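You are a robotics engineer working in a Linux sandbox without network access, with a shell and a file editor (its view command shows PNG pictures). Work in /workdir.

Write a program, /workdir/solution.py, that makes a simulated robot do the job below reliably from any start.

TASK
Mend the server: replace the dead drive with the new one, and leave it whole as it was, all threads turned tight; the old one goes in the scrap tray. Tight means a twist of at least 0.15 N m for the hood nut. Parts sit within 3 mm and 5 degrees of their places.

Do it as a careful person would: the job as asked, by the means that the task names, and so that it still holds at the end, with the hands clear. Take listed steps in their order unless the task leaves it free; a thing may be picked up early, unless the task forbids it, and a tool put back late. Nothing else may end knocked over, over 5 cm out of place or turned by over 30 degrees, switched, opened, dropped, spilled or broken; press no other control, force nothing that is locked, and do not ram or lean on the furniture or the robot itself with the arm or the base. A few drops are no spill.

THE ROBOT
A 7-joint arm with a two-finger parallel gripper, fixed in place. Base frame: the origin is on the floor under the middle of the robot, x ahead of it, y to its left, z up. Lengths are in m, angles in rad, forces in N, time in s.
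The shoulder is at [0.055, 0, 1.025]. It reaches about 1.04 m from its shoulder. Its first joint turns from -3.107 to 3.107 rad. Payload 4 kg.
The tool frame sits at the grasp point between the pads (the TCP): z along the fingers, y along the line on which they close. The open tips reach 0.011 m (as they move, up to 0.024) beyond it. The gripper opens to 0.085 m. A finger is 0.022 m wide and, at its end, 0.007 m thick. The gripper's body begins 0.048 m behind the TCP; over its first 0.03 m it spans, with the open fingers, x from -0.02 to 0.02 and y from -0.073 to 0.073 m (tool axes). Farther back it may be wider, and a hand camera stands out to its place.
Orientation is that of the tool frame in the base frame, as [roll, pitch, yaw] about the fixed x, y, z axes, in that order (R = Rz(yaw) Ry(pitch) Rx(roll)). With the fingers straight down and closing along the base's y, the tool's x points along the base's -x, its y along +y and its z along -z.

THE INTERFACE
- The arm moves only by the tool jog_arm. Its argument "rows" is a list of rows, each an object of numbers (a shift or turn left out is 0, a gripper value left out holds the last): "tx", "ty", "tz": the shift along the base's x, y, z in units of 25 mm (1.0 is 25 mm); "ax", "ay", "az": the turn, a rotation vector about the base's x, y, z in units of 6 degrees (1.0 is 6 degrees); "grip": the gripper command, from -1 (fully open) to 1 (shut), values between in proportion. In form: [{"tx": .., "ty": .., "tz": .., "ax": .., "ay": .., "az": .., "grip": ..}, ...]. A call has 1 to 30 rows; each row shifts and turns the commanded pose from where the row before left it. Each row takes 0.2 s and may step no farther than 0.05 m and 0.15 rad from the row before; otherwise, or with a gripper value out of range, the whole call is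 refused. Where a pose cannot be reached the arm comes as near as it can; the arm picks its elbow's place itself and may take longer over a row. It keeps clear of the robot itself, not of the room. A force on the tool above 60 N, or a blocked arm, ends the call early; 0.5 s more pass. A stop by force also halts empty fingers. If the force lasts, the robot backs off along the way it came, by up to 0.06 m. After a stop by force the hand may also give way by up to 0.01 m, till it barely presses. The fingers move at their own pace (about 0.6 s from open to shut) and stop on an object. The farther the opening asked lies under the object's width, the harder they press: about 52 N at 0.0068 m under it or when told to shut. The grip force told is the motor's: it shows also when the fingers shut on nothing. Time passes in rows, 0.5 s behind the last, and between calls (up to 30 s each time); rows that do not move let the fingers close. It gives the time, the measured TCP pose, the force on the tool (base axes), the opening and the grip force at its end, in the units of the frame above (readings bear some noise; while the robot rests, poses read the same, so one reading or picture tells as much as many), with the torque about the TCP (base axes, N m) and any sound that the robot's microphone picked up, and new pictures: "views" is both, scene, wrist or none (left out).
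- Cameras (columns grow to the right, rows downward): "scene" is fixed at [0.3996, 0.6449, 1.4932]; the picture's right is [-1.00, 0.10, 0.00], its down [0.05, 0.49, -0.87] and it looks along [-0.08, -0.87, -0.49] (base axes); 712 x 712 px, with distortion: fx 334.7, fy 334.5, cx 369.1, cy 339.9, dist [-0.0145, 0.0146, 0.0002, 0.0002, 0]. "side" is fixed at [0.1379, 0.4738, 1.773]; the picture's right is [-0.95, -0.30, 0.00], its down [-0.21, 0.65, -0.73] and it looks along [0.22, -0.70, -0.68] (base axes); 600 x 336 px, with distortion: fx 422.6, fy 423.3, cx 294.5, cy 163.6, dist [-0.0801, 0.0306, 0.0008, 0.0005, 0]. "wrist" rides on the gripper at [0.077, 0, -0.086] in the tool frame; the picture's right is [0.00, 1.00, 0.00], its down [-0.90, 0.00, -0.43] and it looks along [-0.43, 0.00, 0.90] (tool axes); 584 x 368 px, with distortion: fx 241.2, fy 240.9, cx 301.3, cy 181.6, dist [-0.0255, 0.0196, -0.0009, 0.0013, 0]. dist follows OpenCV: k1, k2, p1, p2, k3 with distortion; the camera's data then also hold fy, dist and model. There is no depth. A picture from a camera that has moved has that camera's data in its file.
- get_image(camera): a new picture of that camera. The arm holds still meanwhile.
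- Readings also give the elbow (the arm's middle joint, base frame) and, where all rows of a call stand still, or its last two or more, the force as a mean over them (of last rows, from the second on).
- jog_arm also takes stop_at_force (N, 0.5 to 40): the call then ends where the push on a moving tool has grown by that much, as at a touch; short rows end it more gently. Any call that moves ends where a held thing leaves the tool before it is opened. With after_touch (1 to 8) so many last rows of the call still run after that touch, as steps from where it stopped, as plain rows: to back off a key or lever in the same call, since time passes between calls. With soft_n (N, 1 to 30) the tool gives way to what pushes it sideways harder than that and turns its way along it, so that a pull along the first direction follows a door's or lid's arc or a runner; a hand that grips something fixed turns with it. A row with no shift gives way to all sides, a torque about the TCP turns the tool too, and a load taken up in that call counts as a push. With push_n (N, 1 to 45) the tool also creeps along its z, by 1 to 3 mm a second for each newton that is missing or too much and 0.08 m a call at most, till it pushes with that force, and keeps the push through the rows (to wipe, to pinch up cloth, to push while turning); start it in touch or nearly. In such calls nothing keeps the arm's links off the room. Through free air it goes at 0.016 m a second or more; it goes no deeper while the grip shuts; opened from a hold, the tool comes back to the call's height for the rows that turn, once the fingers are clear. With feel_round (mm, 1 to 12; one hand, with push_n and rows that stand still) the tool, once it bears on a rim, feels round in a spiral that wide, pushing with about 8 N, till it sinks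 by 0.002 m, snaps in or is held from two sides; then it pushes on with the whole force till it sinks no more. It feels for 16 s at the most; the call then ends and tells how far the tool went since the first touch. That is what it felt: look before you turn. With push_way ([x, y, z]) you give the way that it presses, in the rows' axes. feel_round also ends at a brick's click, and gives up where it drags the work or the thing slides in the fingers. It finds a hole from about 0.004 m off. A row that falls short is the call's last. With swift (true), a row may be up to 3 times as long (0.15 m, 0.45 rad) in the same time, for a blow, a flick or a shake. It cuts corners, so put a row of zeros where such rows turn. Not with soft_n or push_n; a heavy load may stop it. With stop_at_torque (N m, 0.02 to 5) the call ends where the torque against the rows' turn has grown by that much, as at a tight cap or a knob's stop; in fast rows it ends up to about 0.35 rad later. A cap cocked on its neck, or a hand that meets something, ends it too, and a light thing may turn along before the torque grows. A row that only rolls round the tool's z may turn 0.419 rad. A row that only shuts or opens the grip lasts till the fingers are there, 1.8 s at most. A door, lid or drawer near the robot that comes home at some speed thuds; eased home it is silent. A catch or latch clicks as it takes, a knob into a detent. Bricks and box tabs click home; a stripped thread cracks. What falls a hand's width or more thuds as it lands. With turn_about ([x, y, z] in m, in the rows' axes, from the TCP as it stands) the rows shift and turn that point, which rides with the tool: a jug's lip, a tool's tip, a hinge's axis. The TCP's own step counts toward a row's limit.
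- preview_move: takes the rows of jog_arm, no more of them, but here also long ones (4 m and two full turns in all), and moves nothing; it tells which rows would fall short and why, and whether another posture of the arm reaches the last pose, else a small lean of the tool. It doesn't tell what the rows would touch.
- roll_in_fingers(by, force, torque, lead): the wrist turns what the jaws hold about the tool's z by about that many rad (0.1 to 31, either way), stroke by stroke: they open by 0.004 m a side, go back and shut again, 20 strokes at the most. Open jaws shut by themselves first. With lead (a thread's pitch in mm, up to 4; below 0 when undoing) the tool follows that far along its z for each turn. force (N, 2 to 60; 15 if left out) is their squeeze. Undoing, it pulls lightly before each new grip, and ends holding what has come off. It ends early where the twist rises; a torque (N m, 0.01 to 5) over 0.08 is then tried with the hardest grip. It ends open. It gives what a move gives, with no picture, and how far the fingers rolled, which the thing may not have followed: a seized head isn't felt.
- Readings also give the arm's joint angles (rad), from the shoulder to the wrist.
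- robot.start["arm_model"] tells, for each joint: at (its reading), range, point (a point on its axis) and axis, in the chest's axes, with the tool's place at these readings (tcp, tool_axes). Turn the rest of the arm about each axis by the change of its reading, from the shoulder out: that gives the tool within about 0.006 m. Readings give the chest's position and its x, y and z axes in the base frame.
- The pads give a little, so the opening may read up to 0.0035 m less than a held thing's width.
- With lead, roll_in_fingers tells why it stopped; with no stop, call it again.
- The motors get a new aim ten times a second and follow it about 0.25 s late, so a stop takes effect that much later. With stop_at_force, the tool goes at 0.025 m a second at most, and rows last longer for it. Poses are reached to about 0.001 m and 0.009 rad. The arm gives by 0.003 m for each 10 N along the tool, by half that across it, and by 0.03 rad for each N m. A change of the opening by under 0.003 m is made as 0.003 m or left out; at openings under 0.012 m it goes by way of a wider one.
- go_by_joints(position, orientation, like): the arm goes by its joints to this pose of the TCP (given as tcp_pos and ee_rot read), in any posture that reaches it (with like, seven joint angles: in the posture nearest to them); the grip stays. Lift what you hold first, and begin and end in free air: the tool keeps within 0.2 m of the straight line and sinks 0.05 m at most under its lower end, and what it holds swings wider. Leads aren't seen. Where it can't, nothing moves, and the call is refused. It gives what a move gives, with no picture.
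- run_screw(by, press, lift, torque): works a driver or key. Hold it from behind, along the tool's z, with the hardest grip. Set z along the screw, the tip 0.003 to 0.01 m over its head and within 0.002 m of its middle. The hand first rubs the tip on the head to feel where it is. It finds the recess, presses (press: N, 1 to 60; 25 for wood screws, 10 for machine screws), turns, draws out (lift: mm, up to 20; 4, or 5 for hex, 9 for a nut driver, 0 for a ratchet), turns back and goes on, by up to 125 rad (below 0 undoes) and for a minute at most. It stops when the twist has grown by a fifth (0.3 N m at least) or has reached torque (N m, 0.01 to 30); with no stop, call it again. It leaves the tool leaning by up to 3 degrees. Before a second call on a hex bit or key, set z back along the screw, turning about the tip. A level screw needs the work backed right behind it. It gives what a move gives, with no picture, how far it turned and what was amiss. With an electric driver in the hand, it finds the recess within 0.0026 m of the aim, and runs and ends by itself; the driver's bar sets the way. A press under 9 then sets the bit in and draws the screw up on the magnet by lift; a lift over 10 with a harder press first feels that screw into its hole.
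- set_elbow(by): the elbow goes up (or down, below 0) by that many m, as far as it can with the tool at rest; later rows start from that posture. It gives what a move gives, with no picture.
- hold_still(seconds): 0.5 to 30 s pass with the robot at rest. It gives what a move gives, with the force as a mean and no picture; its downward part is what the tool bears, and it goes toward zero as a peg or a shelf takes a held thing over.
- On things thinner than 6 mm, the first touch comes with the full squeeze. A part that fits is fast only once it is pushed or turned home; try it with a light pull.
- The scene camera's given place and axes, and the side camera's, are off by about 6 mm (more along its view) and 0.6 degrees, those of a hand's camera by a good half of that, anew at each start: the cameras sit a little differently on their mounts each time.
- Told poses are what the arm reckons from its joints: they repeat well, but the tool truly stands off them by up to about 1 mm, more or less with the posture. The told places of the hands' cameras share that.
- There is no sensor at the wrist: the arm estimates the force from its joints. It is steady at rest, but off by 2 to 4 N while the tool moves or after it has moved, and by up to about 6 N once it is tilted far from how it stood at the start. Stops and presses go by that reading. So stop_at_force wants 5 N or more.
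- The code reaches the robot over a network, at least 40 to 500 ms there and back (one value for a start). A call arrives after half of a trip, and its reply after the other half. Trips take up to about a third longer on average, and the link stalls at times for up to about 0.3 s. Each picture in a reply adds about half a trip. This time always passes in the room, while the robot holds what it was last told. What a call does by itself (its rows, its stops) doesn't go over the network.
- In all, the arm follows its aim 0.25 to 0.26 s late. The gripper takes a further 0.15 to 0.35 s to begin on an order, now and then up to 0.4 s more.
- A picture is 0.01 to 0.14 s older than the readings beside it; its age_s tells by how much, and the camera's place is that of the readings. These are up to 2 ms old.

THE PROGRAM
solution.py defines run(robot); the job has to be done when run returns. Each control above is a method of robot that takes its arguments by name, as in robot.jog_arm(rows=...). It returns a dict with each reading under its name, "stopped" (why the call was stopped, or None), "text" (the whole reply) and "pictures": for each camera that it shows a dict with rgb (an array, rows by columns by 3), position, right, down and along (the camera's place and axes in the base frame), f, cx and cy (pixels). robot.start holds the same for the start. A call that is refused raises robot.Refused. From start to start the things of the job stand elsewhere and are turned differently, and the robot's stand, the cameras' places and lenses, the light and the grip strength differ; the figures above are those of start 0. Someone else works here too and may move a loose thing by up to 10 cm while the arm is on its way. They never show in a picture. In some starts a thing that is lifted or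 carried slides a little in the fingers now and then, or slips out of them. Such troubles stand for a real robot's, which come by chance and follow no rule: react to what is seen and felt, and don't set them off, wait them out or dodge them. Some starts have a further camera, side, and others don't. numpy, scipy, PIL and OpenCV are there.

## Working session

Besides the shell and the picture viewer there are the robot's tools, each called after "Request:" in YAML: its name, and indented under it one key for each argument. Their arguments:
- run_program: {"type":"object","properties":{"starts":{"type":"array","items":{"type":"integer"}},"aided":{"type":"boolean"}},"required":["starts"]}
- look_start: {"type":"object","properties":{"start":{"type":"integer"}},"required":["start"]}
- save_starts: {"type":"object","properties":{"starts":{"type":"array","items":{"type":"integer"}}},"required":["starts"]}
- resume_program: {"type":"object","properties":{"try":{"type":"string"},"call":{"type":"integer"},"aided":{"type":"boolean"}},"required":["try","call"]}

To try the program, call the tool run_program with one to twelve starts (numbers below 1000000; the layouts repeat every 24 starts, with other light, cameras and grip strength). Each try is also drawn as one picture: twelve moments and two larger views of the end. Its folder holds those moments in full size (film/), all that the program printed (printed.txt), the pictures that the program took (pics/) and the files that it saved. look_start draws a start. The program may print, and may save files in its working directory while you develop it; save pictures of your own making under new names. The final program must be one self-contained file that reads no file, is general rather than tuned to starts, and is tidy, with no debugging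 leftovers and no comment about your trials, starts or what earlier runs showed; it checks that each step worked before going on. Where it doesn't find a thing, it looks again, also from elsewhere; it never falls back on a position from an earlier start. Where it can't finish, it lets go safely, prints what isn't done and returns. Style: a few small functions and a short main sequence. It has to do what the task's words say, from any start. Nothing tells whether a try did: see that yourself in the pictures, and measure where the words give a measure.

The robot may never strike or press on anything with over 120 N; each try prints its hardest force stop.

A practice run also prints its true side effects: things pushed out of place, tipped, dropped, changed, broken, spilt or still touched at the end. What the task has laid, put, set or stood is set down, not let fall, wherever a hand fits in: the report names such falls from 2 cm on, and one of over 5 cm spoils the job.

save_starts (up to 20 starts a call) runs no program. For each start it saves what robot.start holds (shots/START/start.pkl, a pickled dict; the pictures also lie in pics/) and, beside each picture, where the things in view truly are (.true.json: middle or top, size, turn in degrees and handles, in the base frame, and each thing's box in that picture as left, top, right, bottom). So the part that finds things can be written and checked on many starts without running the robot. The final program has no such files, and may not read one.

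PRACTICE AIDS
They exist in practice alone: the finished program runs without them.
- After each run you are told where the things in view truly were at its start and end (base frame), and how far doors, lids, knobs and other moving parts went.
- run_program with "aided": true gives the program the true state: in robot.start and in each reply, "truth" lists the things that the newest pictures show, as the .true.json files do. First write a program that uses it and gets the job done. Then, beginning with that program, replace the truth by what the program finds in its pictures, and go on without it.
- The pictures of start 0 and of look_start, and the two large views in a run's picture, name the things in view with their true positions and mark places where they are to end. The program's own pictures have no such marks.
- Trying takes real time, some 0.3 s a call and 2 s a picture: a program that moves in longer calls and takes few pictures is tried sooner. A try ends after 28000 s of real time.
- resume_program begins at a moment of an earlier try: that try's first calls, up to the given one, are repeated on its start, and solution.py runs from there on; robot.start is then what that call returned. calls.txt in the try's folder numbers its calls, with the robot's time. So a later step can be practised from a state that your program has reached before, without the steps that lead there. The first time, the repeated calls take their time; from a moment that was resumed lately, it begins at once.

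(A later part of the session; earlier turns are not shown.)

View /workdir/pics/m_scene0.jpg

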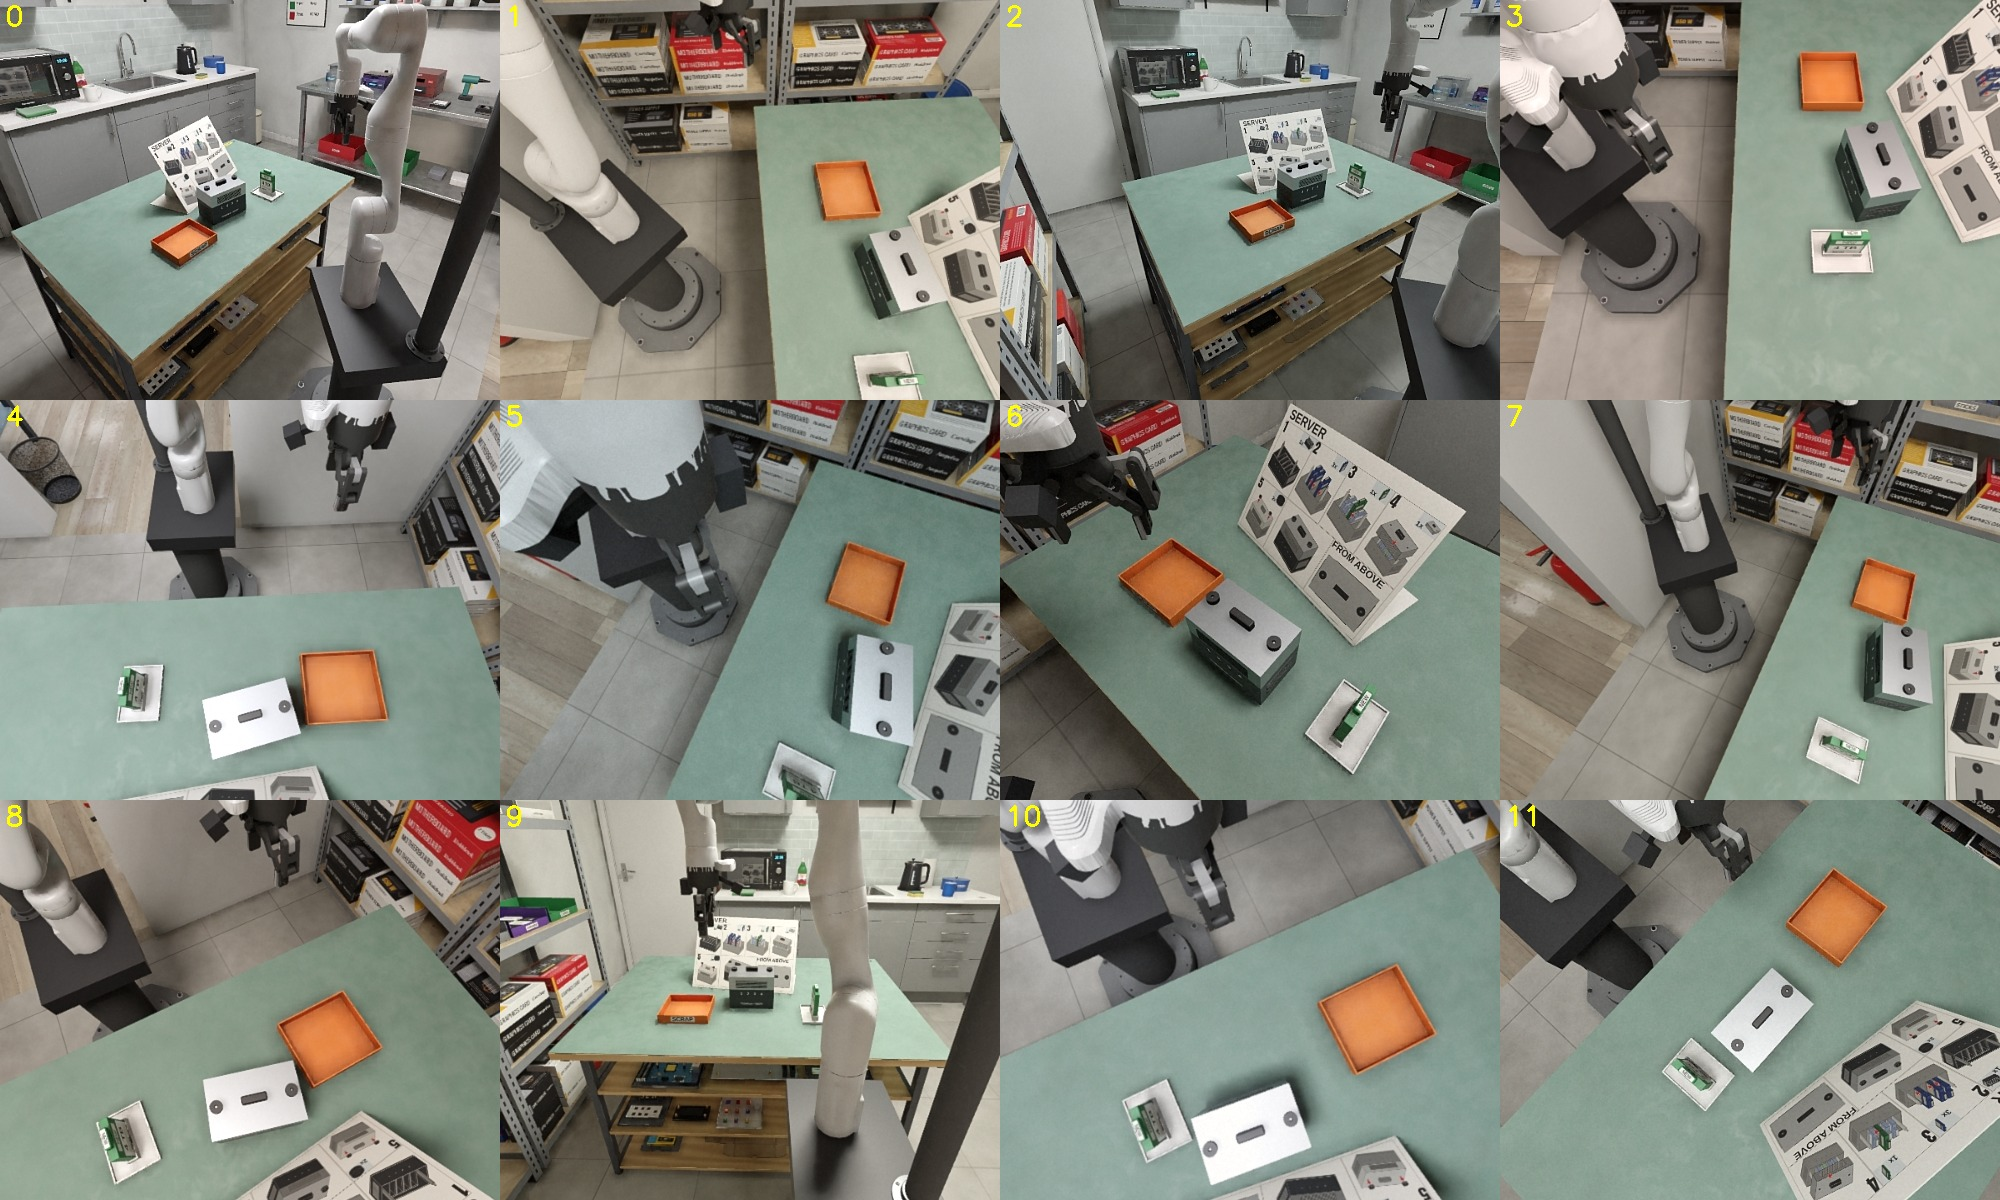

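View /workdir/pics/m_scene1.jpg

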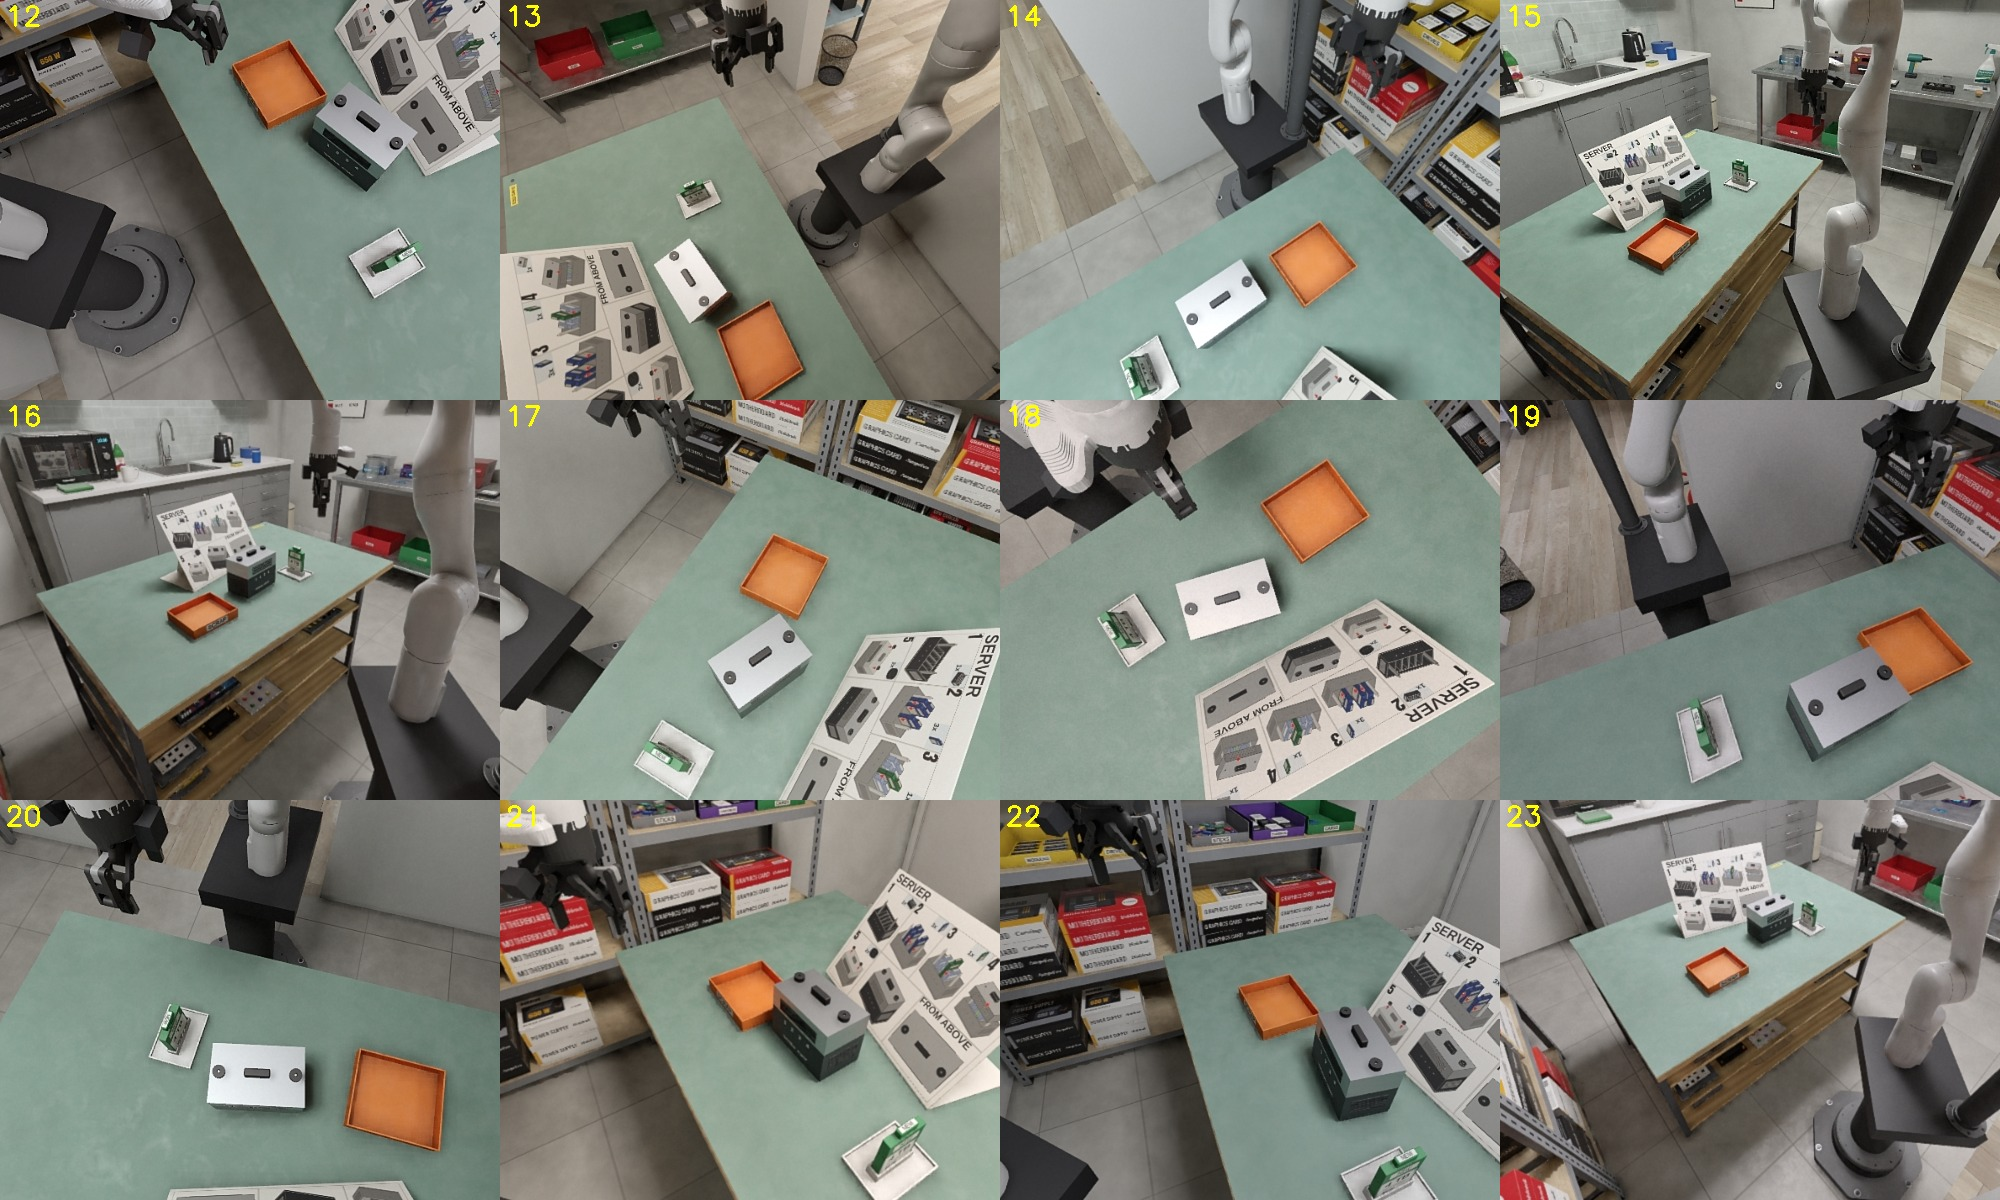

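```bash
mkdir -p /workdir/dev && cd /workdir && cat > dev/lib0.py <<'E'
import numpy as np, cv2, json, pickle
from scipy.spatial.transform import Rotation as Rot

class Arm:
    def __init__(s, robot):
        s.r=robot; s.last=robot.start
    @property
    def p(s): return np.array(s.last['tcp_pos'],float)
    @property
    def R(s): return Rot.from_euler('xyz',s.last['ee_rot']).as_matrix()
    def call(s,name,verbose=True,**k):
        r=getattr(s.r,name)(**k)
        if 'tcp_pos' in r: s.last=r
        if verbose:
            kk={a:b for a,b in k.items() if a!='rows'}
            lines=[l for l in r['text'].split('\n') if not l.startswith(('chest','elbow'))]
            print('>>',name,kk,' | '.join(lines))
        return r
    def rows(s,p,R=None,step=0.04,astep=0.13,grip=None):
        d=np.array(p)-s.p
        w=np.zeros(3) if R is None else Rot.from_matrix(R@s.R.T).as_rotvec()
        n=int(max(1,np.ceil(np.linalg.norm(d)/step),np.ceil(np.linalg.norm(w)/astep)))
        return [row(d/n,w/n,grip)]*n
    def go(s,p,R=None,step=0.04,astep=0.13,grip=None,**k):
        rows=s.rows(p,R,step,astep,grip)
        for i in range(0,len(rows),30):
            r=s.call('jog_arm',rows=rows[i:i+30],**k)
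            if r['stopped']: break
        return r
    def grip(s,w,**k):
        return s.call('jog_arm',rows=[{'grip':g(w)}],**k)
    def pic(s,cam='wrist'):
        return s.call('get_image',verbose=False,camera=cam)
def g(w): return float(np.clip(1-2*w/0.085,-1,1))
def row(d=(0,0,0),w=(0,0,0),grip=None):
    r=dict(zip(('tx','ty','tz'),map(float,np.array(d)/0.025)))
    r.update(zip(('ax','ay','az'),map(float,np.degrees(w)/6)))
    if grip is not None: r['grip']=g(grip)
    return r
def Rz(a): return Rot.from_euler('z',a).as_matrix()
def down(yaw,lean=0.0):
    """camera on the local -y side; lean>0 points fingers to local +y"""
    R=np.array([[0,-1,0],[-1,0,0],[0,0,-1.]]).T
    return Rz(yaw)@Rot.from_euler('x',lean).as_matrix()@R
def thing(r,name):
    return [t for t in r['truth'] if t['name']==name]
E
cat > dev/e1.py <<'E'
def run(robot):
    import os
    print(os.getcwd(), os.listdir('.'))
    a=Arm(robot)
    print(robot.start['truth'])
    c=thing(robot.start,'server case')[0]
    C=np.array(c['centre'][:2]+[0]); yaw=np.radians(c['yaw'])
    L=lambda x,y,z: C+Rz(yaw)@np.array([x,y,z])
    a.go(L(0,-0.05,1.08),down(yaw)); r=a.pic(); print(r.keys(), r['text'])
    a.go(L(0,0.06,1.0),down(yaw,0.5)); a.pic()
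    a.go(L(-0.1,0.1,0.98),down(yaw,0.5)); a.pic()
    a.go(L(0.1,0.1,0.98),down(yaw,0.5)); a.pic()
    a.go(L(0,0.0,0.98),down(yaw)); a.pic()
    a.go(L(0,0.0,0.93),down(yaw)); a.pic()
    a.go(L(0.064,0.0,0.92),down(yaw)); a.pic()
    a.go(L(0,-0.12,0.96),down(yaw,0.5))
    a.go(L(0,-0.12,0.88),down(yaw,0.6)); a.pic()
    a.go(L(0,-0.12,0.96),down(yaw,0.0))
    c=thing(robot.start,'new drive')[0]
    C=np.array(c['centre'][:2]+[0]); yaw=np.radians(c['yaw'])
    a.go(L(0,0,0.96),down(yaw)); a.pic()
    a.go(L(0,0,0.89),down(yaw)); a.pic()
    a.go(L(0,0,0.96),down(yaw))
    a.go(L(0.04,0,0.96),down(yaw+np.pi/2))
    a.go(L(0.04,0,0.87),down(yaw+np.pi/2,0.3)); r=a.pic()
    print(r['truth'])
E
cat dev/lib0.py dev/e1.py > solution.py
```

```text
(no output)
```

Request:
run_program:
  starts: [0]
  aided: true

```text
start 0: the program ran to its end; ended at 35 s after 26 calls; force stops 0; side effects: none; picture: runs/003_start0/film.png
truly, at the start (base frame, m): server case middle [0.441, -0.473, 0.811], turned -144.0 degrees; server hood middle [0.441, -0.473, 0.856], turned -144.0 degrees; new drive middle [0.247, -0.601, 0.801], turned -135.0 degrees; hood nut middle [0.493, -0.435, 0.878], turned -144.0 degrees; hood nut middle [0.389, -0.51, 0.878], turned -144.0 degrees; scrap tray top [0.573, -0.29, 0.744], turned -135.0 degrees
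truly, at the end (base frame, m): server case middle [0.441, -0.473, 0.811], turned -144.0 degrees; server hood middle [0.441, -0.473, 0.856], turned -144.0 degrees; new drive middle [0.247, -0.601, 0.801], turned -135.0 degrees; hood nut middle [0.493, -0.435, 0.878], turned -144.0 degrees; hood nut middle [0.389, -0.51, 0.878], turned -144.0 degrees; scrap tray top [0.573, -0.29, 0.744], turned -135.0 degrees; spare drive tray middle [0.247, -0.601, 0.752], turned -135.0 degrees; server leaflet middle [0.556, -0.704, 0.873], turned -120.0 degrees; hardware tray middle [0.208, -0.725, 0.49], turned -135.0 degrees
247, -0.6006, 0.8904] | ee_rot: [-3.138, 0.005, 2.353] | ft_force: [1.6, -0.4, 0.1] | wrist_torque: [0.17, 0.12, -0.07] | finger_gap: 0.0853 | grip_force: 0.0 | joint angles: [-0.84, 1.121, 1.272, 1.004, -1.04, 1.576, -2.154] | joints allow a turn about the tool's z of: [0.873, -5.934]
>> jog_arm {} t: 30.0 | tcp_pos: [0.2465, -0.6014, 0.9613] | ee_rot: [-3.14, 0.0, 2.353] | ft_force: [2.3, -0.5, -0.4] | wrist_torque: [0.24, 0.35, -0.17] | finger_gap: 0.0853 | grip_force: 0.1 | joint angles: [-0.89, 1.044, 1.272, 0.848, -0.986, 1.712, -2.231] | joints allow a turn about the tool's z of: [0.873, -5.585]
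>> jog_arm {} t: 33.3 | tcp_pos: [0.2192, -0.6291, 0.9595] | ee_rot: [3.135, 0.0, -2.353] | ft_force: [0.3, 0.0, -1.5] | wrist_torque: [0.13, 0.13, -0.14] | finger_gap: 0.0853 | grip_force: 0.0 | joint angles: [-1.035, 1.035, 1.066, 0.702, -0.855, 1.698, -0.71] | joints allow a turn about the tool's z of: [2.443, -4.014]
>> jog_arm {} t: 34.7 | tcp_pos: [0.219, -0.6284, 0.8701] | ee_rot: [-3.14, 0.298, -2.356] | ft_force: [0.5, -2.5, -0.9] | wrist_torque: [0.41, 0.19, 0.03] | finger_gap: 0.0853 | grip_force: 0.0 | joint angles: [-1.257, 1.211, 0.878, 0.524, -1.004, 1.801, -0.728] | joints allow a turn about the tool's z of: [2.269, -3.84]
[{'name': 'server case', 'centre': [0.441, -0.473, 0.811], 'size': [0.16, 0.1, 0.142], 'yaw': -144.0, 'tilt': 0, 'foot_top_z': [0.74, 0.882]}, {'name': 'server hood', 'centre': [0.441, -0.473, 0.856], 'size': [0.16, 0.1, 0.067], 'yaw': -144.0, 'tilt': 0, 'foot_top_z': [0.823, 0.89]}, {'name': 'new drive', 'centre': [0.247, -0.601, 0.801], 'size': [0.015, 0.072, 0.115], 'yaw': -135.0, 'tilt': 0, 'foot_top_z': [0.744, 0.859]}, {'name': 'hood nut', 'centre': [0.493, -0.435, 0.878], 'size': [0.022, 0.022, 0.013], 'yaw': -144.0, 'tilt': 0, 'foot_top_z': [0.872, 0.885]}, {'name': 'hood nut', 'centre': [0.389, -0.51, 0.878], 'size': [0.022, 0.022, 0.013], 'yaw': -144.0, 'tilt': 0, 'foot_top_z': [0.872, 0.885]}, {'name': 'scrap tray', 'top': [0.573, -0.29, 0.744], 'size': [0.162, 0.142], 'yaw': -135.0}, {'name': 'spare drive tray', 'centre': [0.247, -0.601, 0.752], 'size': [0.09, 0.12, 0.024], 'yaw': -135.0, 'tilt': 0, 'foot_top_z': [0.74, 0.764]}, {'name': 'server leaflet', 'centre': [0.556, -0.704, 0.873], 'size': [0.42, 0.193, 0.265], 'yaw': -120.0, 'tilt': 0, 'foot_top_z': [0.74, 1.005]}, {'name': 'hardware tray', 'centre': [0.208, -0.725,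 0.49], 'size': [0.25, 0.32, 0.02], 'yaw': -135.0, 'tilt': 0, 'foot_top_z': [0.48, 0.5]}]
```

```bash
cd /workdir && ls runs/003_start0 runs/003_start0/pics && head -c 4500 runs/003_start0/printed.txt | cut -c1-420; cat runs/003_start0/calls.txt | cut -c1-200 | head; cat > dev/m.py <<'E'
import sys,cv2,numpy as np,glob
# usage: m.py out cols scale files...
out,cols,sc=sys.argv[1],int(sys.argv[2]),float(sys.argv[3])
T=[]
for f in sys.argv[4:]:
    crop=None
    if '@' in f: f,c=f.split('@'); crop=list(map(int,c.split(',')))
    im=cv2.imread(f)
    if crop: im=im[crop[1]:crop[3],crop[0]:crop[2]]
    im=cv2.resize(im,None,fx=sc,fy=sc,interpolation=cv2.INTER_CUBIC if sc>=1 else cv2.INTER_AREA)
    cv2.putText(im,'/'.join(f.split('/')[-3::2])[:-4],(4,14),0,0.45,(0,255,255),1)
    T.append(im)
h=max(t.shape[0] for t in T); w=max(t.shape[1] for t in T)
T=[np.pad(t,((0,h-t.shape[0]),(0,w-t.shape[1]),(0,0))) for t in T]
while len(T)%cols: T.append(T[0]*0)
cv2.imwrite(out,np.vstack([np.hstack(T[i:i+cols]) for i in range(0,len(T),cols)]),[1,92] if out.endswith('jpg') else [])
E
python3 dev/m.py pics/a.jpg 2 1.6 $(ls runs/003_start0/pics/*wrist.png | sed -n 1,6p); python3 dev/m.py pics/b.jpg 2 1.6 $(ls runs/003_start0/pics/*wrist.png | sed -n 7,12p)
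```

```text
runs/003_start0:
calls.txt
film
film.png
pics
printed.txt
solution.py

runs/003_start0/pics:
000_scene.json
000_scene.png
000_side.json
000_side.png
000_wrist.json
000_wrist.png
002_wrist.json
002_wrist.png
004_wrist.json
004_wrist.png
007_wrist.json
007_wrist.png
009_wrist.json
009_wrist.png
012_wrist.json
012_wrist.png
014_wrist.json
014_wrist.png
016_wrist.json
016_wrist.png
020_wrist.json
020_wrist.png
024_wrist.json
024_wrist.png
026_wrist.json
026_wrist.png
031_wrist.json
031_wrist.png
/workdir/runs/003_start0 ['.link', 'solution.py', 'printed.txt', 'pics']
[{'name': 'server case', 'centre': [0.441, -0.473, 0.811], 'size': [0.16, 0.1, 0.142], 'yaw': -144.0, 'tilt': 0, 'foot_top_z': [0.74, 0.882]}, {'name': 'server hood', 'centre': [0.441, -0.473, 0.856], 'size': [0.16, 0.1, 0.067], 'yaw': -144.0, 'tilt': 0, 'foot_top_z': [0.823, 0.89]}, {'name': 'new drive', 'centre': [0.247, -0.601, 0.801], 'size': [0.015, 0.072, 0.115], 'yaw': -135.0, 'tilt': 0, 'foot_top_z': [0.744, 
>> jog_arm {} t: 2.9 | tcp_pos: [0.412, -0.4327, 1.0796] | ee_rot: [-3.138, 0.002, 2.201] | ft_force: [0.4, -1.1, -2.4] | wrist_torque: [0.27, 0.11, -0.11] | finger_gap: 0.0853 | grip_force: 0.0 | joint angles: [-0.721, 0.627, 0.384, 0.895, -0.218, 1.653, -3.063] | joints allow a turn about the tool's z of: [0.0, -6.283]
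dict_keys(['stopped', 'text', 'taken', 'truth', 'pictures']) taken
>> jog_arm {} t: 4.9 | tcp_pos: [0.4748, -0.5217, 1.0004] | ee_rot: [3.134, 0.496, 2.194] | ft_force: [1.1, -0.8, -1.1] | wrist_torque: [-0.05, 0.0, -0.1] | finger_gap: 0.0853 | grip_force: 0.0 | joint angles: [-0.454, 0.642, 0.778, 1.381, -0.653, 0.836, -2.735] | joints allow a turn about the tool's z of: [0.524, -6.283]
>> jog_arm {} t: 6.6 | tcp_pos: [0.5818, -0.4944, 0.98] | ee_rot: [-3.135, 0.497, 2.199] | ft_force: [0.5, 0.0, -1.9] | wrist_torque: [-0.16, -0.04, -0.33] | finger_gap: 0.0853 | grip_force: 0.0 | joint angles: [-0.325, 0.801, 0.819, 1.178, -0.641, 0.89, -2.969] | joints allow a turn about the tool's z of: [0.175, -6.283]
>> jog_arm {} t: 9.2 | tcp_pos: [0.418, -0.6132, 0.9794] | ee_rot: [3.136, 0.503, 2.201] | ft_force: [1.0, 0.5, -1.4] | wrist_torque: [-0.07, 0.05, -0.3] | finger_gap: 0.0853 | grip_force: 0.0 | joint angles: [-0.723, 0.742, 0.696, 1.239, -0.75, 0.883, -2.548] | joints allow a turn about the tool's z of: [0.698, -6.283]
>> jog_arm {} t: 11.2 | tcp_pos: [0.4411, -0.4726, 0.9804] | ee_rot: [-3.136, 0.004, 2.201] | ft_force: [0.6, -1.3, -1.4] | wrist_torque: [0.28, 0.06, -0.07] | finger_gap: 0.0853 | grip_force: 0.0 | joint angles: [-0.592, 0.838, 0.768, 0.934, -0.538, 1.534, -2.899] | joints allow a turn about the tool's z of: [0.175, -6.283]
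>> jog_arm {} t: 12.7 | tcp_pos: [0.4418, -0.4729, 0.9305] | ee_rot: [3.138, -0.002, 2.199] | ft_force: [0.3, -1.9, -1.5] | wrist_torque: [0.27, 0.12, -0.11] | finger_gap: 0.0853 | grip_force: 0.1 | joint angles: [-0.581, 0.876, 0.752, 1.031, -0.562, 1.421, -2.868] | joints allow a turn about the tool's z of: [0.349, -6.283]
>> jog_arm {} t: 14.3 | tcp_pos: [0.3884, -0.5102, 0.9188] | ee_rot: [3.138, -0.004, 2.199] | ft_force: [1.8, -0.9, -2.2] | wrist_torque: [0.24, 0.35, 0.03] | finger_gap: 0.0853 | grip_force: 0.0 | joint angles: [-0.686, 0.883, 0.745, 1.054, -0.564, 1.393, -2.752] | joints allow a turn about the tool's z of: [0.349, -6.283]
>> jog_arm {} t: 17.2 | tcp_pos: [0.3707, -0.377, 0.9608] | ee_rot: [-3.135, 0.503, 2.199] | ft_force: [-0.8, 1.5, -0.8] | wrist_torque: [-0.16, -0.12, -0.28] | finger_gap: 0.0853 | grip_force: 0.1 | joint angles: [0.0, 0.368, 1.112, 2.058, -0.771, 0.51, -2.482] | joints allow a turn about the tool's z of: [0.873, -6.283]
>> jog_arm {} t: 20.5 | tcp_pos: [0.3708, -0.3754, 0.8797] | ee_rot: [3.138, 0.595, 2.197] | ft_force: [-1.2, 0.4, -1.8] | wrist_torque: [-0.24, -0.39, -0.12] | finger_gap: 0.0853 | grip_force: 0.1 | joint angles: [-0.375, 0.445, 0.621, 2.26, -2.004, 0.237, -1.269] | joints allow a turn about the tool's z of: [2.793, -4.712]
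>> jog_arm {} t: 24.9 | tcp_pos: [0.3698, -0.3752, 0.9596] | ee_rot: [3.14, 0.005, 2.198] | ft_force: [0.4, -0.6, -2.2] | wrist_torque: [0.16, 0.18, -0.04] | finger_gap: 0.0853 | grip_force: 0.1 | joint angles: [-0.147, 0.915, 1.531, 1.529, -0.92, 1.56, -2.426] | joints allow a turn about the tool's z of: [0.698, -6.283]
>> jog_arm {} t: 27.0 | tcp_pos: [0.2475, -0.6021, 0.9601] | ee_rot: [3.14, -0.003, 2.363] | ft_force: [-0.7, -1.3, -1.1] | wrist_torque: [0.33, -0.09, -0.11] | finger_gap: 0.0853 | grip_force: 0.0 | joint angles: [-0.895, 1.047, 1.269, 0.836, -0.988, 1.717, -2.225] | joints allow a turn about the tool's 
1 2.9 s jog_arm
2 3.1 s get_image
3 4.9 s jog_arm
4 5.1 s get_image
5 6.6 s jog_arm
6 6.9 s get_image
7 9.2 s jog_arm
8 9.4 s get_image
9 11.2 s jog_arm
10 11.5 s get_image
```

View /workdir/pics/a.jpg

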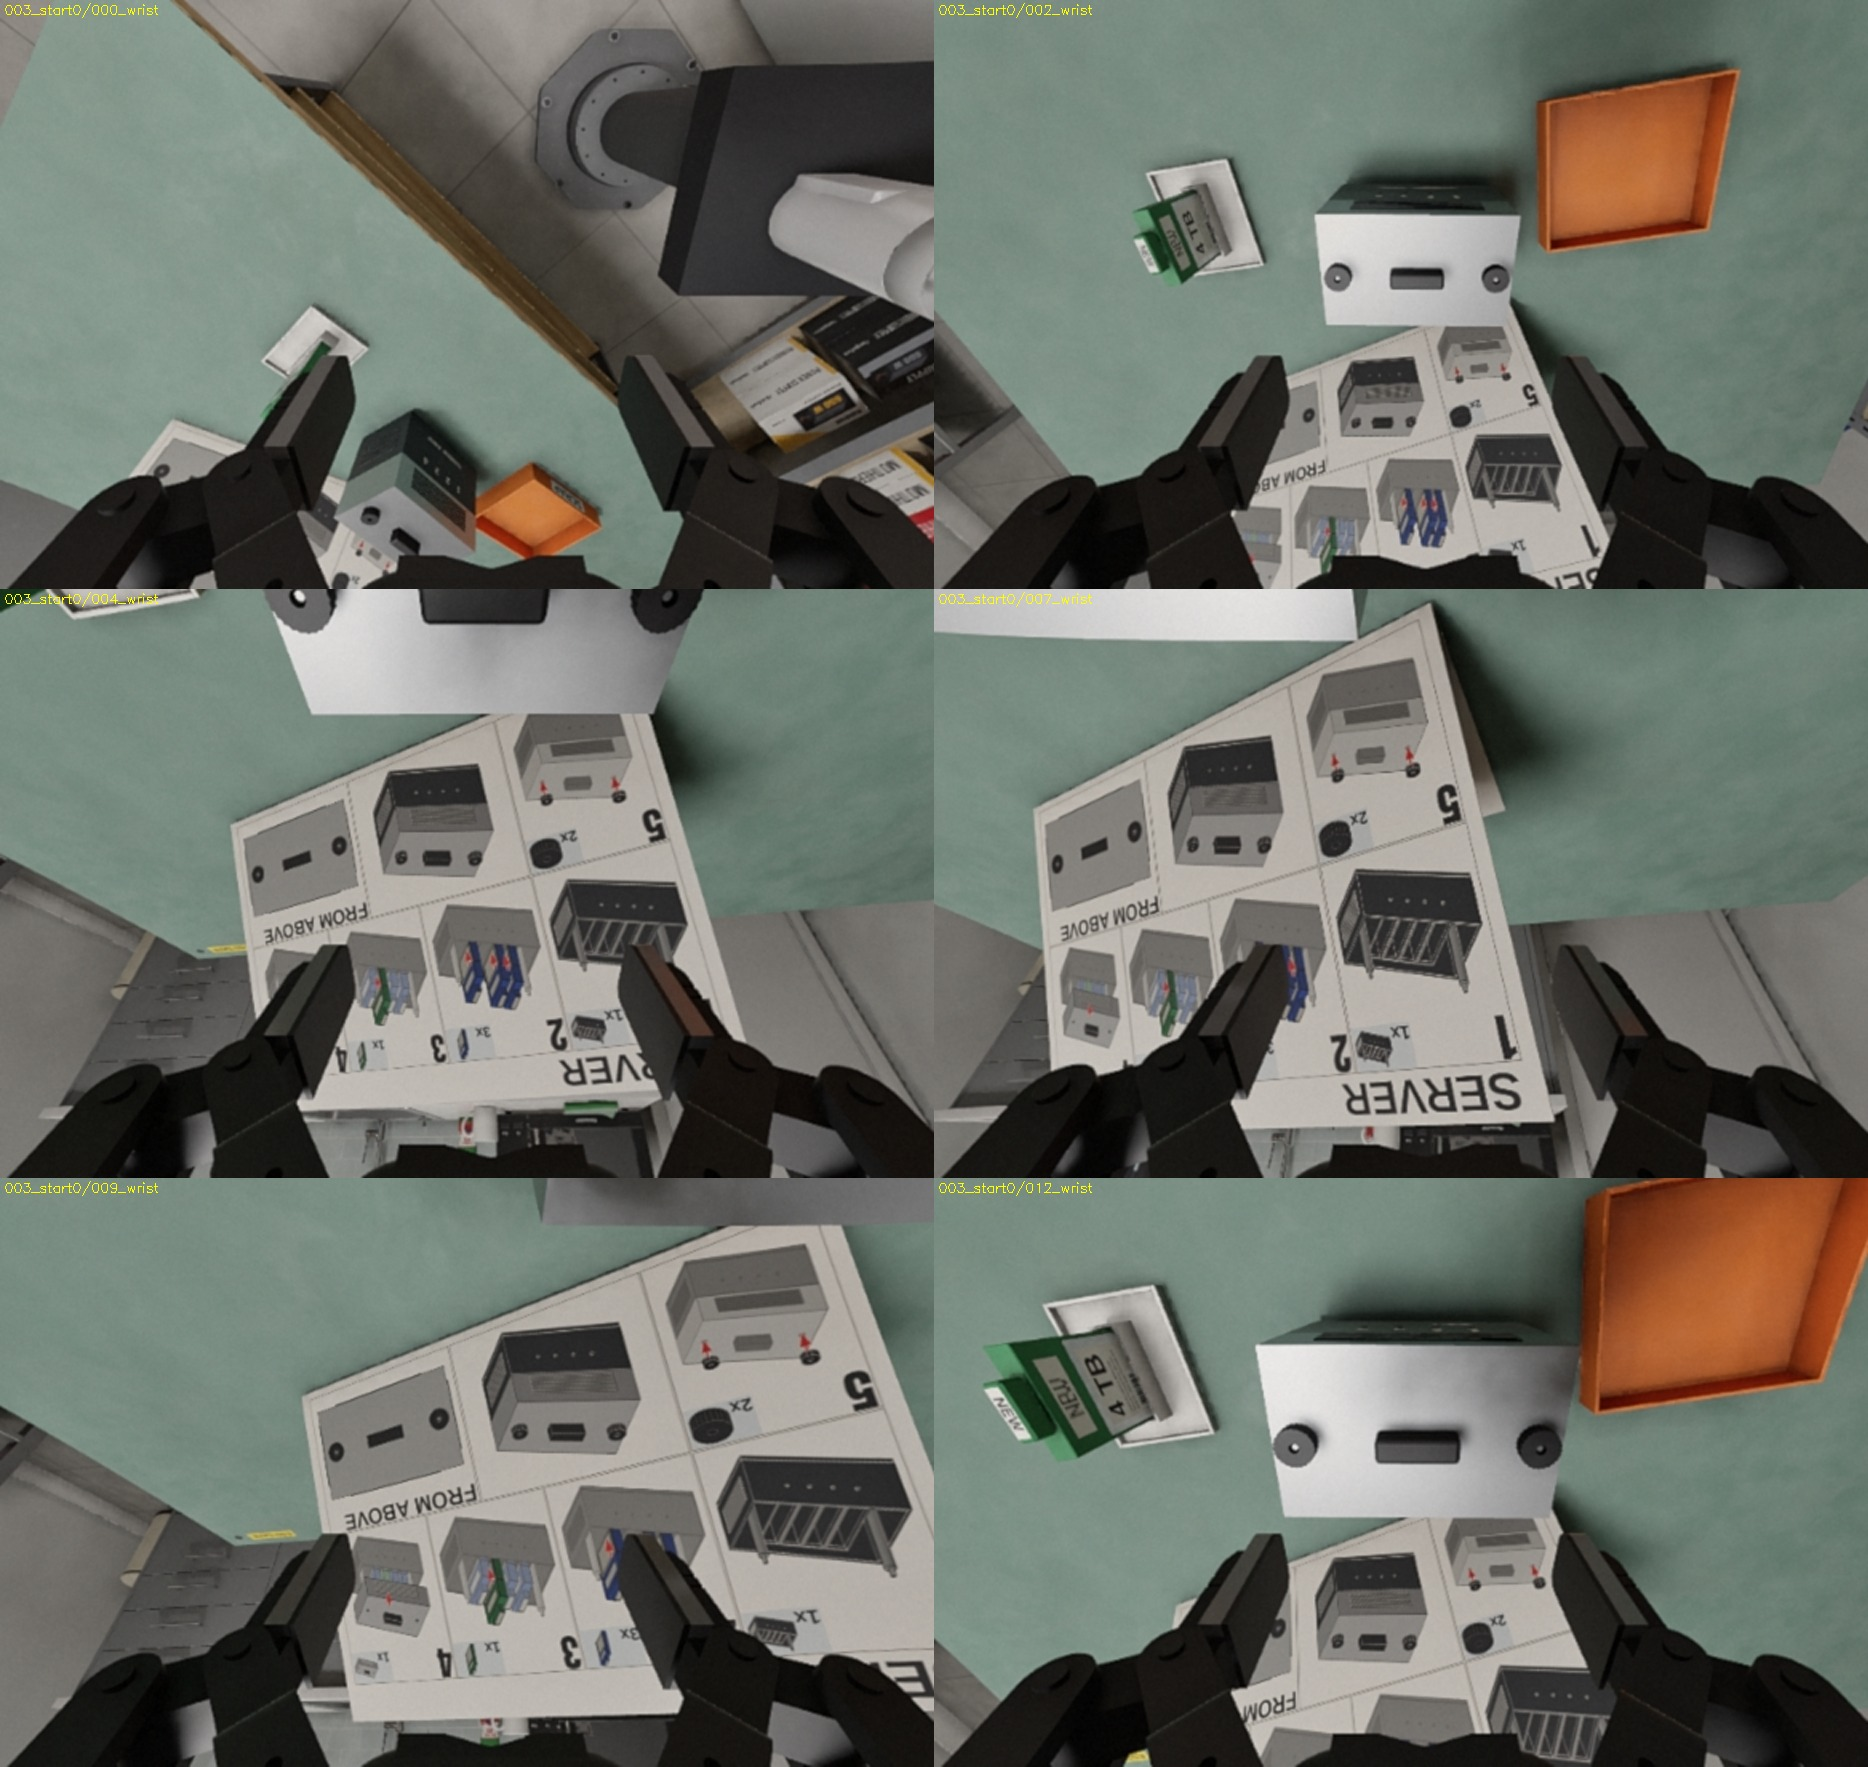

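View /workdir/pics/b.jpg

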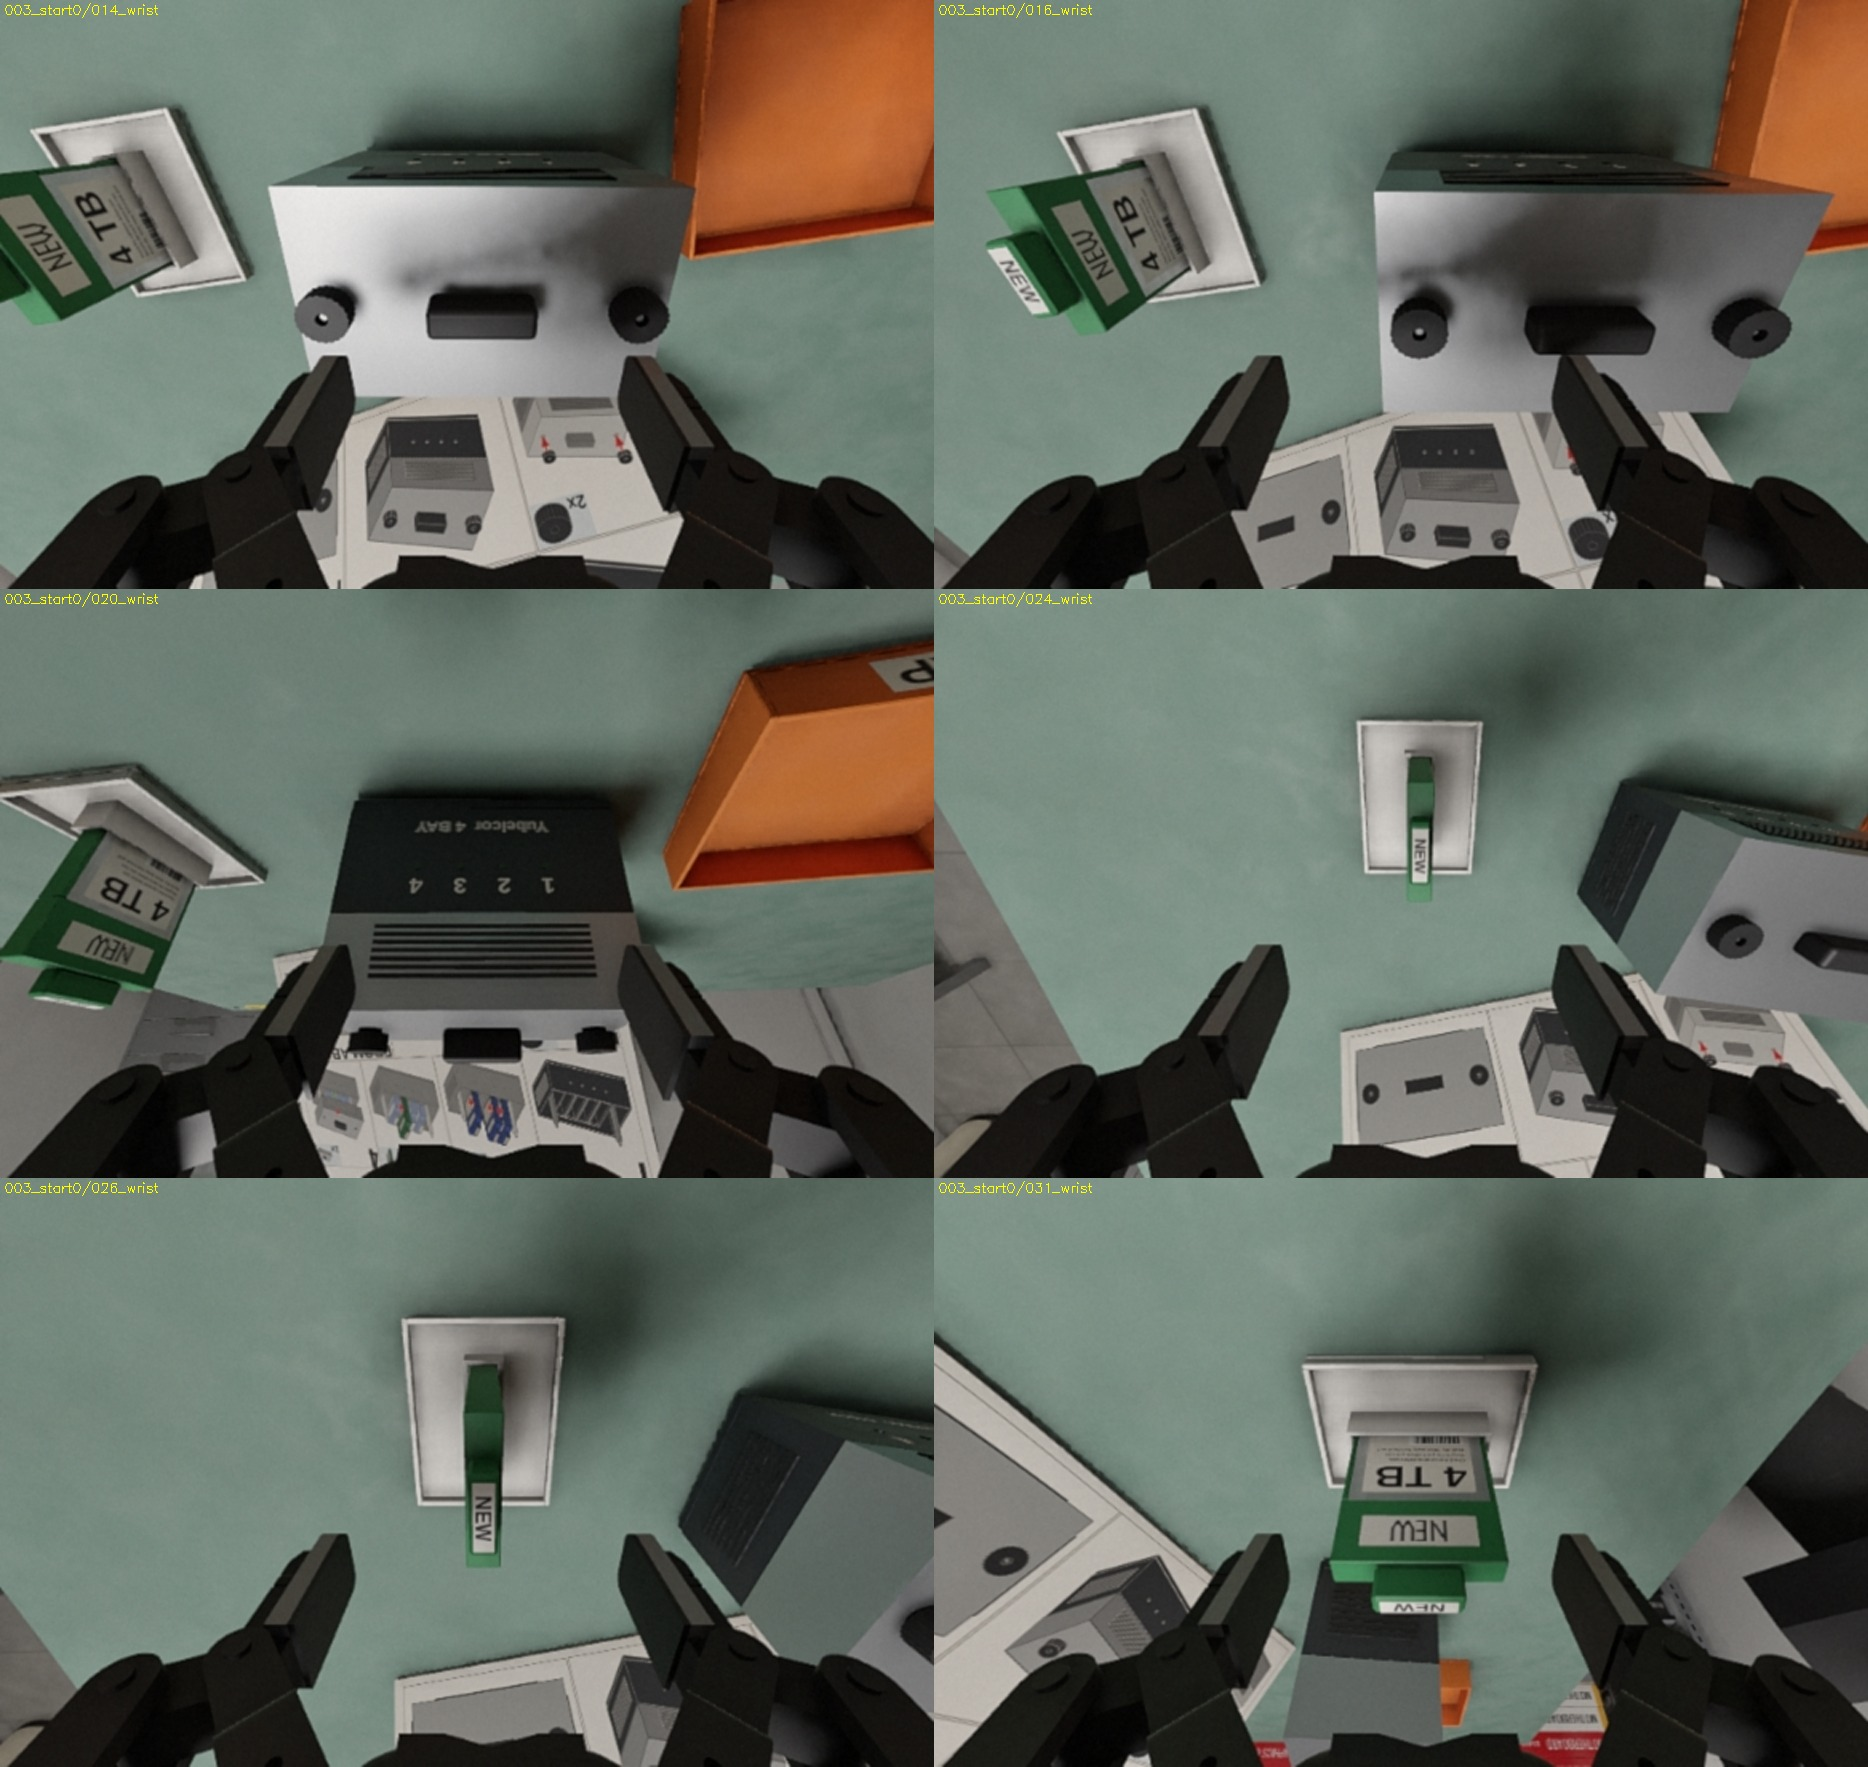

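```bash
cd /workdir && python3 - <<'E'
s=open('dev/lib0.py').read()
s=s.replace('''    """camera on the local -y side; lean>0 points fingers to local +y"""
    R=np.array([[0,-1,0],[-1,0,0],[0,0,-1.]]).T''','''    """camera on the local +y side; lean>0 points fingers to local +y"""
    R=np.array([[0,1,0],[1,0,0],[0,0,-1.]]).T''')
s=s.replace("if not l.startswith(('chest','elbow'))]","if not l.startswith(('chest','elbow','joint'))]")
s+='''
def show(r,*names):
    for t in r['truth']:
        if not names or any(n in t['name'] for n in names): print('   T',*t.values())
'''
open('dev/lib0.py','w').write(s)
E
cat > dev/e2.py <<'E'
def run(robot):
    a=Arm(robot)
    c=thing(robot.start,'server case')[0]
    C=np.array(c['centre'][:2]+[0]); yaw=np.radians(c['yaw'])
    L=lambda x,y,z: C+Rz(yaw)@np.array([x,y,z])
    a.go(L(0,-0.05,1.05),down(yaw)); r=a.pic(); print(a.last['joint angles'])
    a.go(L(0,0.0,0.95),down(yaw)); a.pic()
    a.go(L(0.064,0.0,0.92),down(yaw),grip=0.034); a.pic()
    a.go(L(0.064,0.0,0.8975),down(yaw),step=0.006,stop_at_force=8); a.pic()
    a.go(L(0.064,0.0,0.8975),down(yaw))
    for i in range(4):
        r=a.call('roll_in_fingers',by=-12.0,lead=-1.0,force=15)
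        show(a.pic(),'nut','case')
        if r['finger_gap']<0.025: break
E
cat dev/lib0.py dev/e2.py > solution.py
```

```text
(no output)
```

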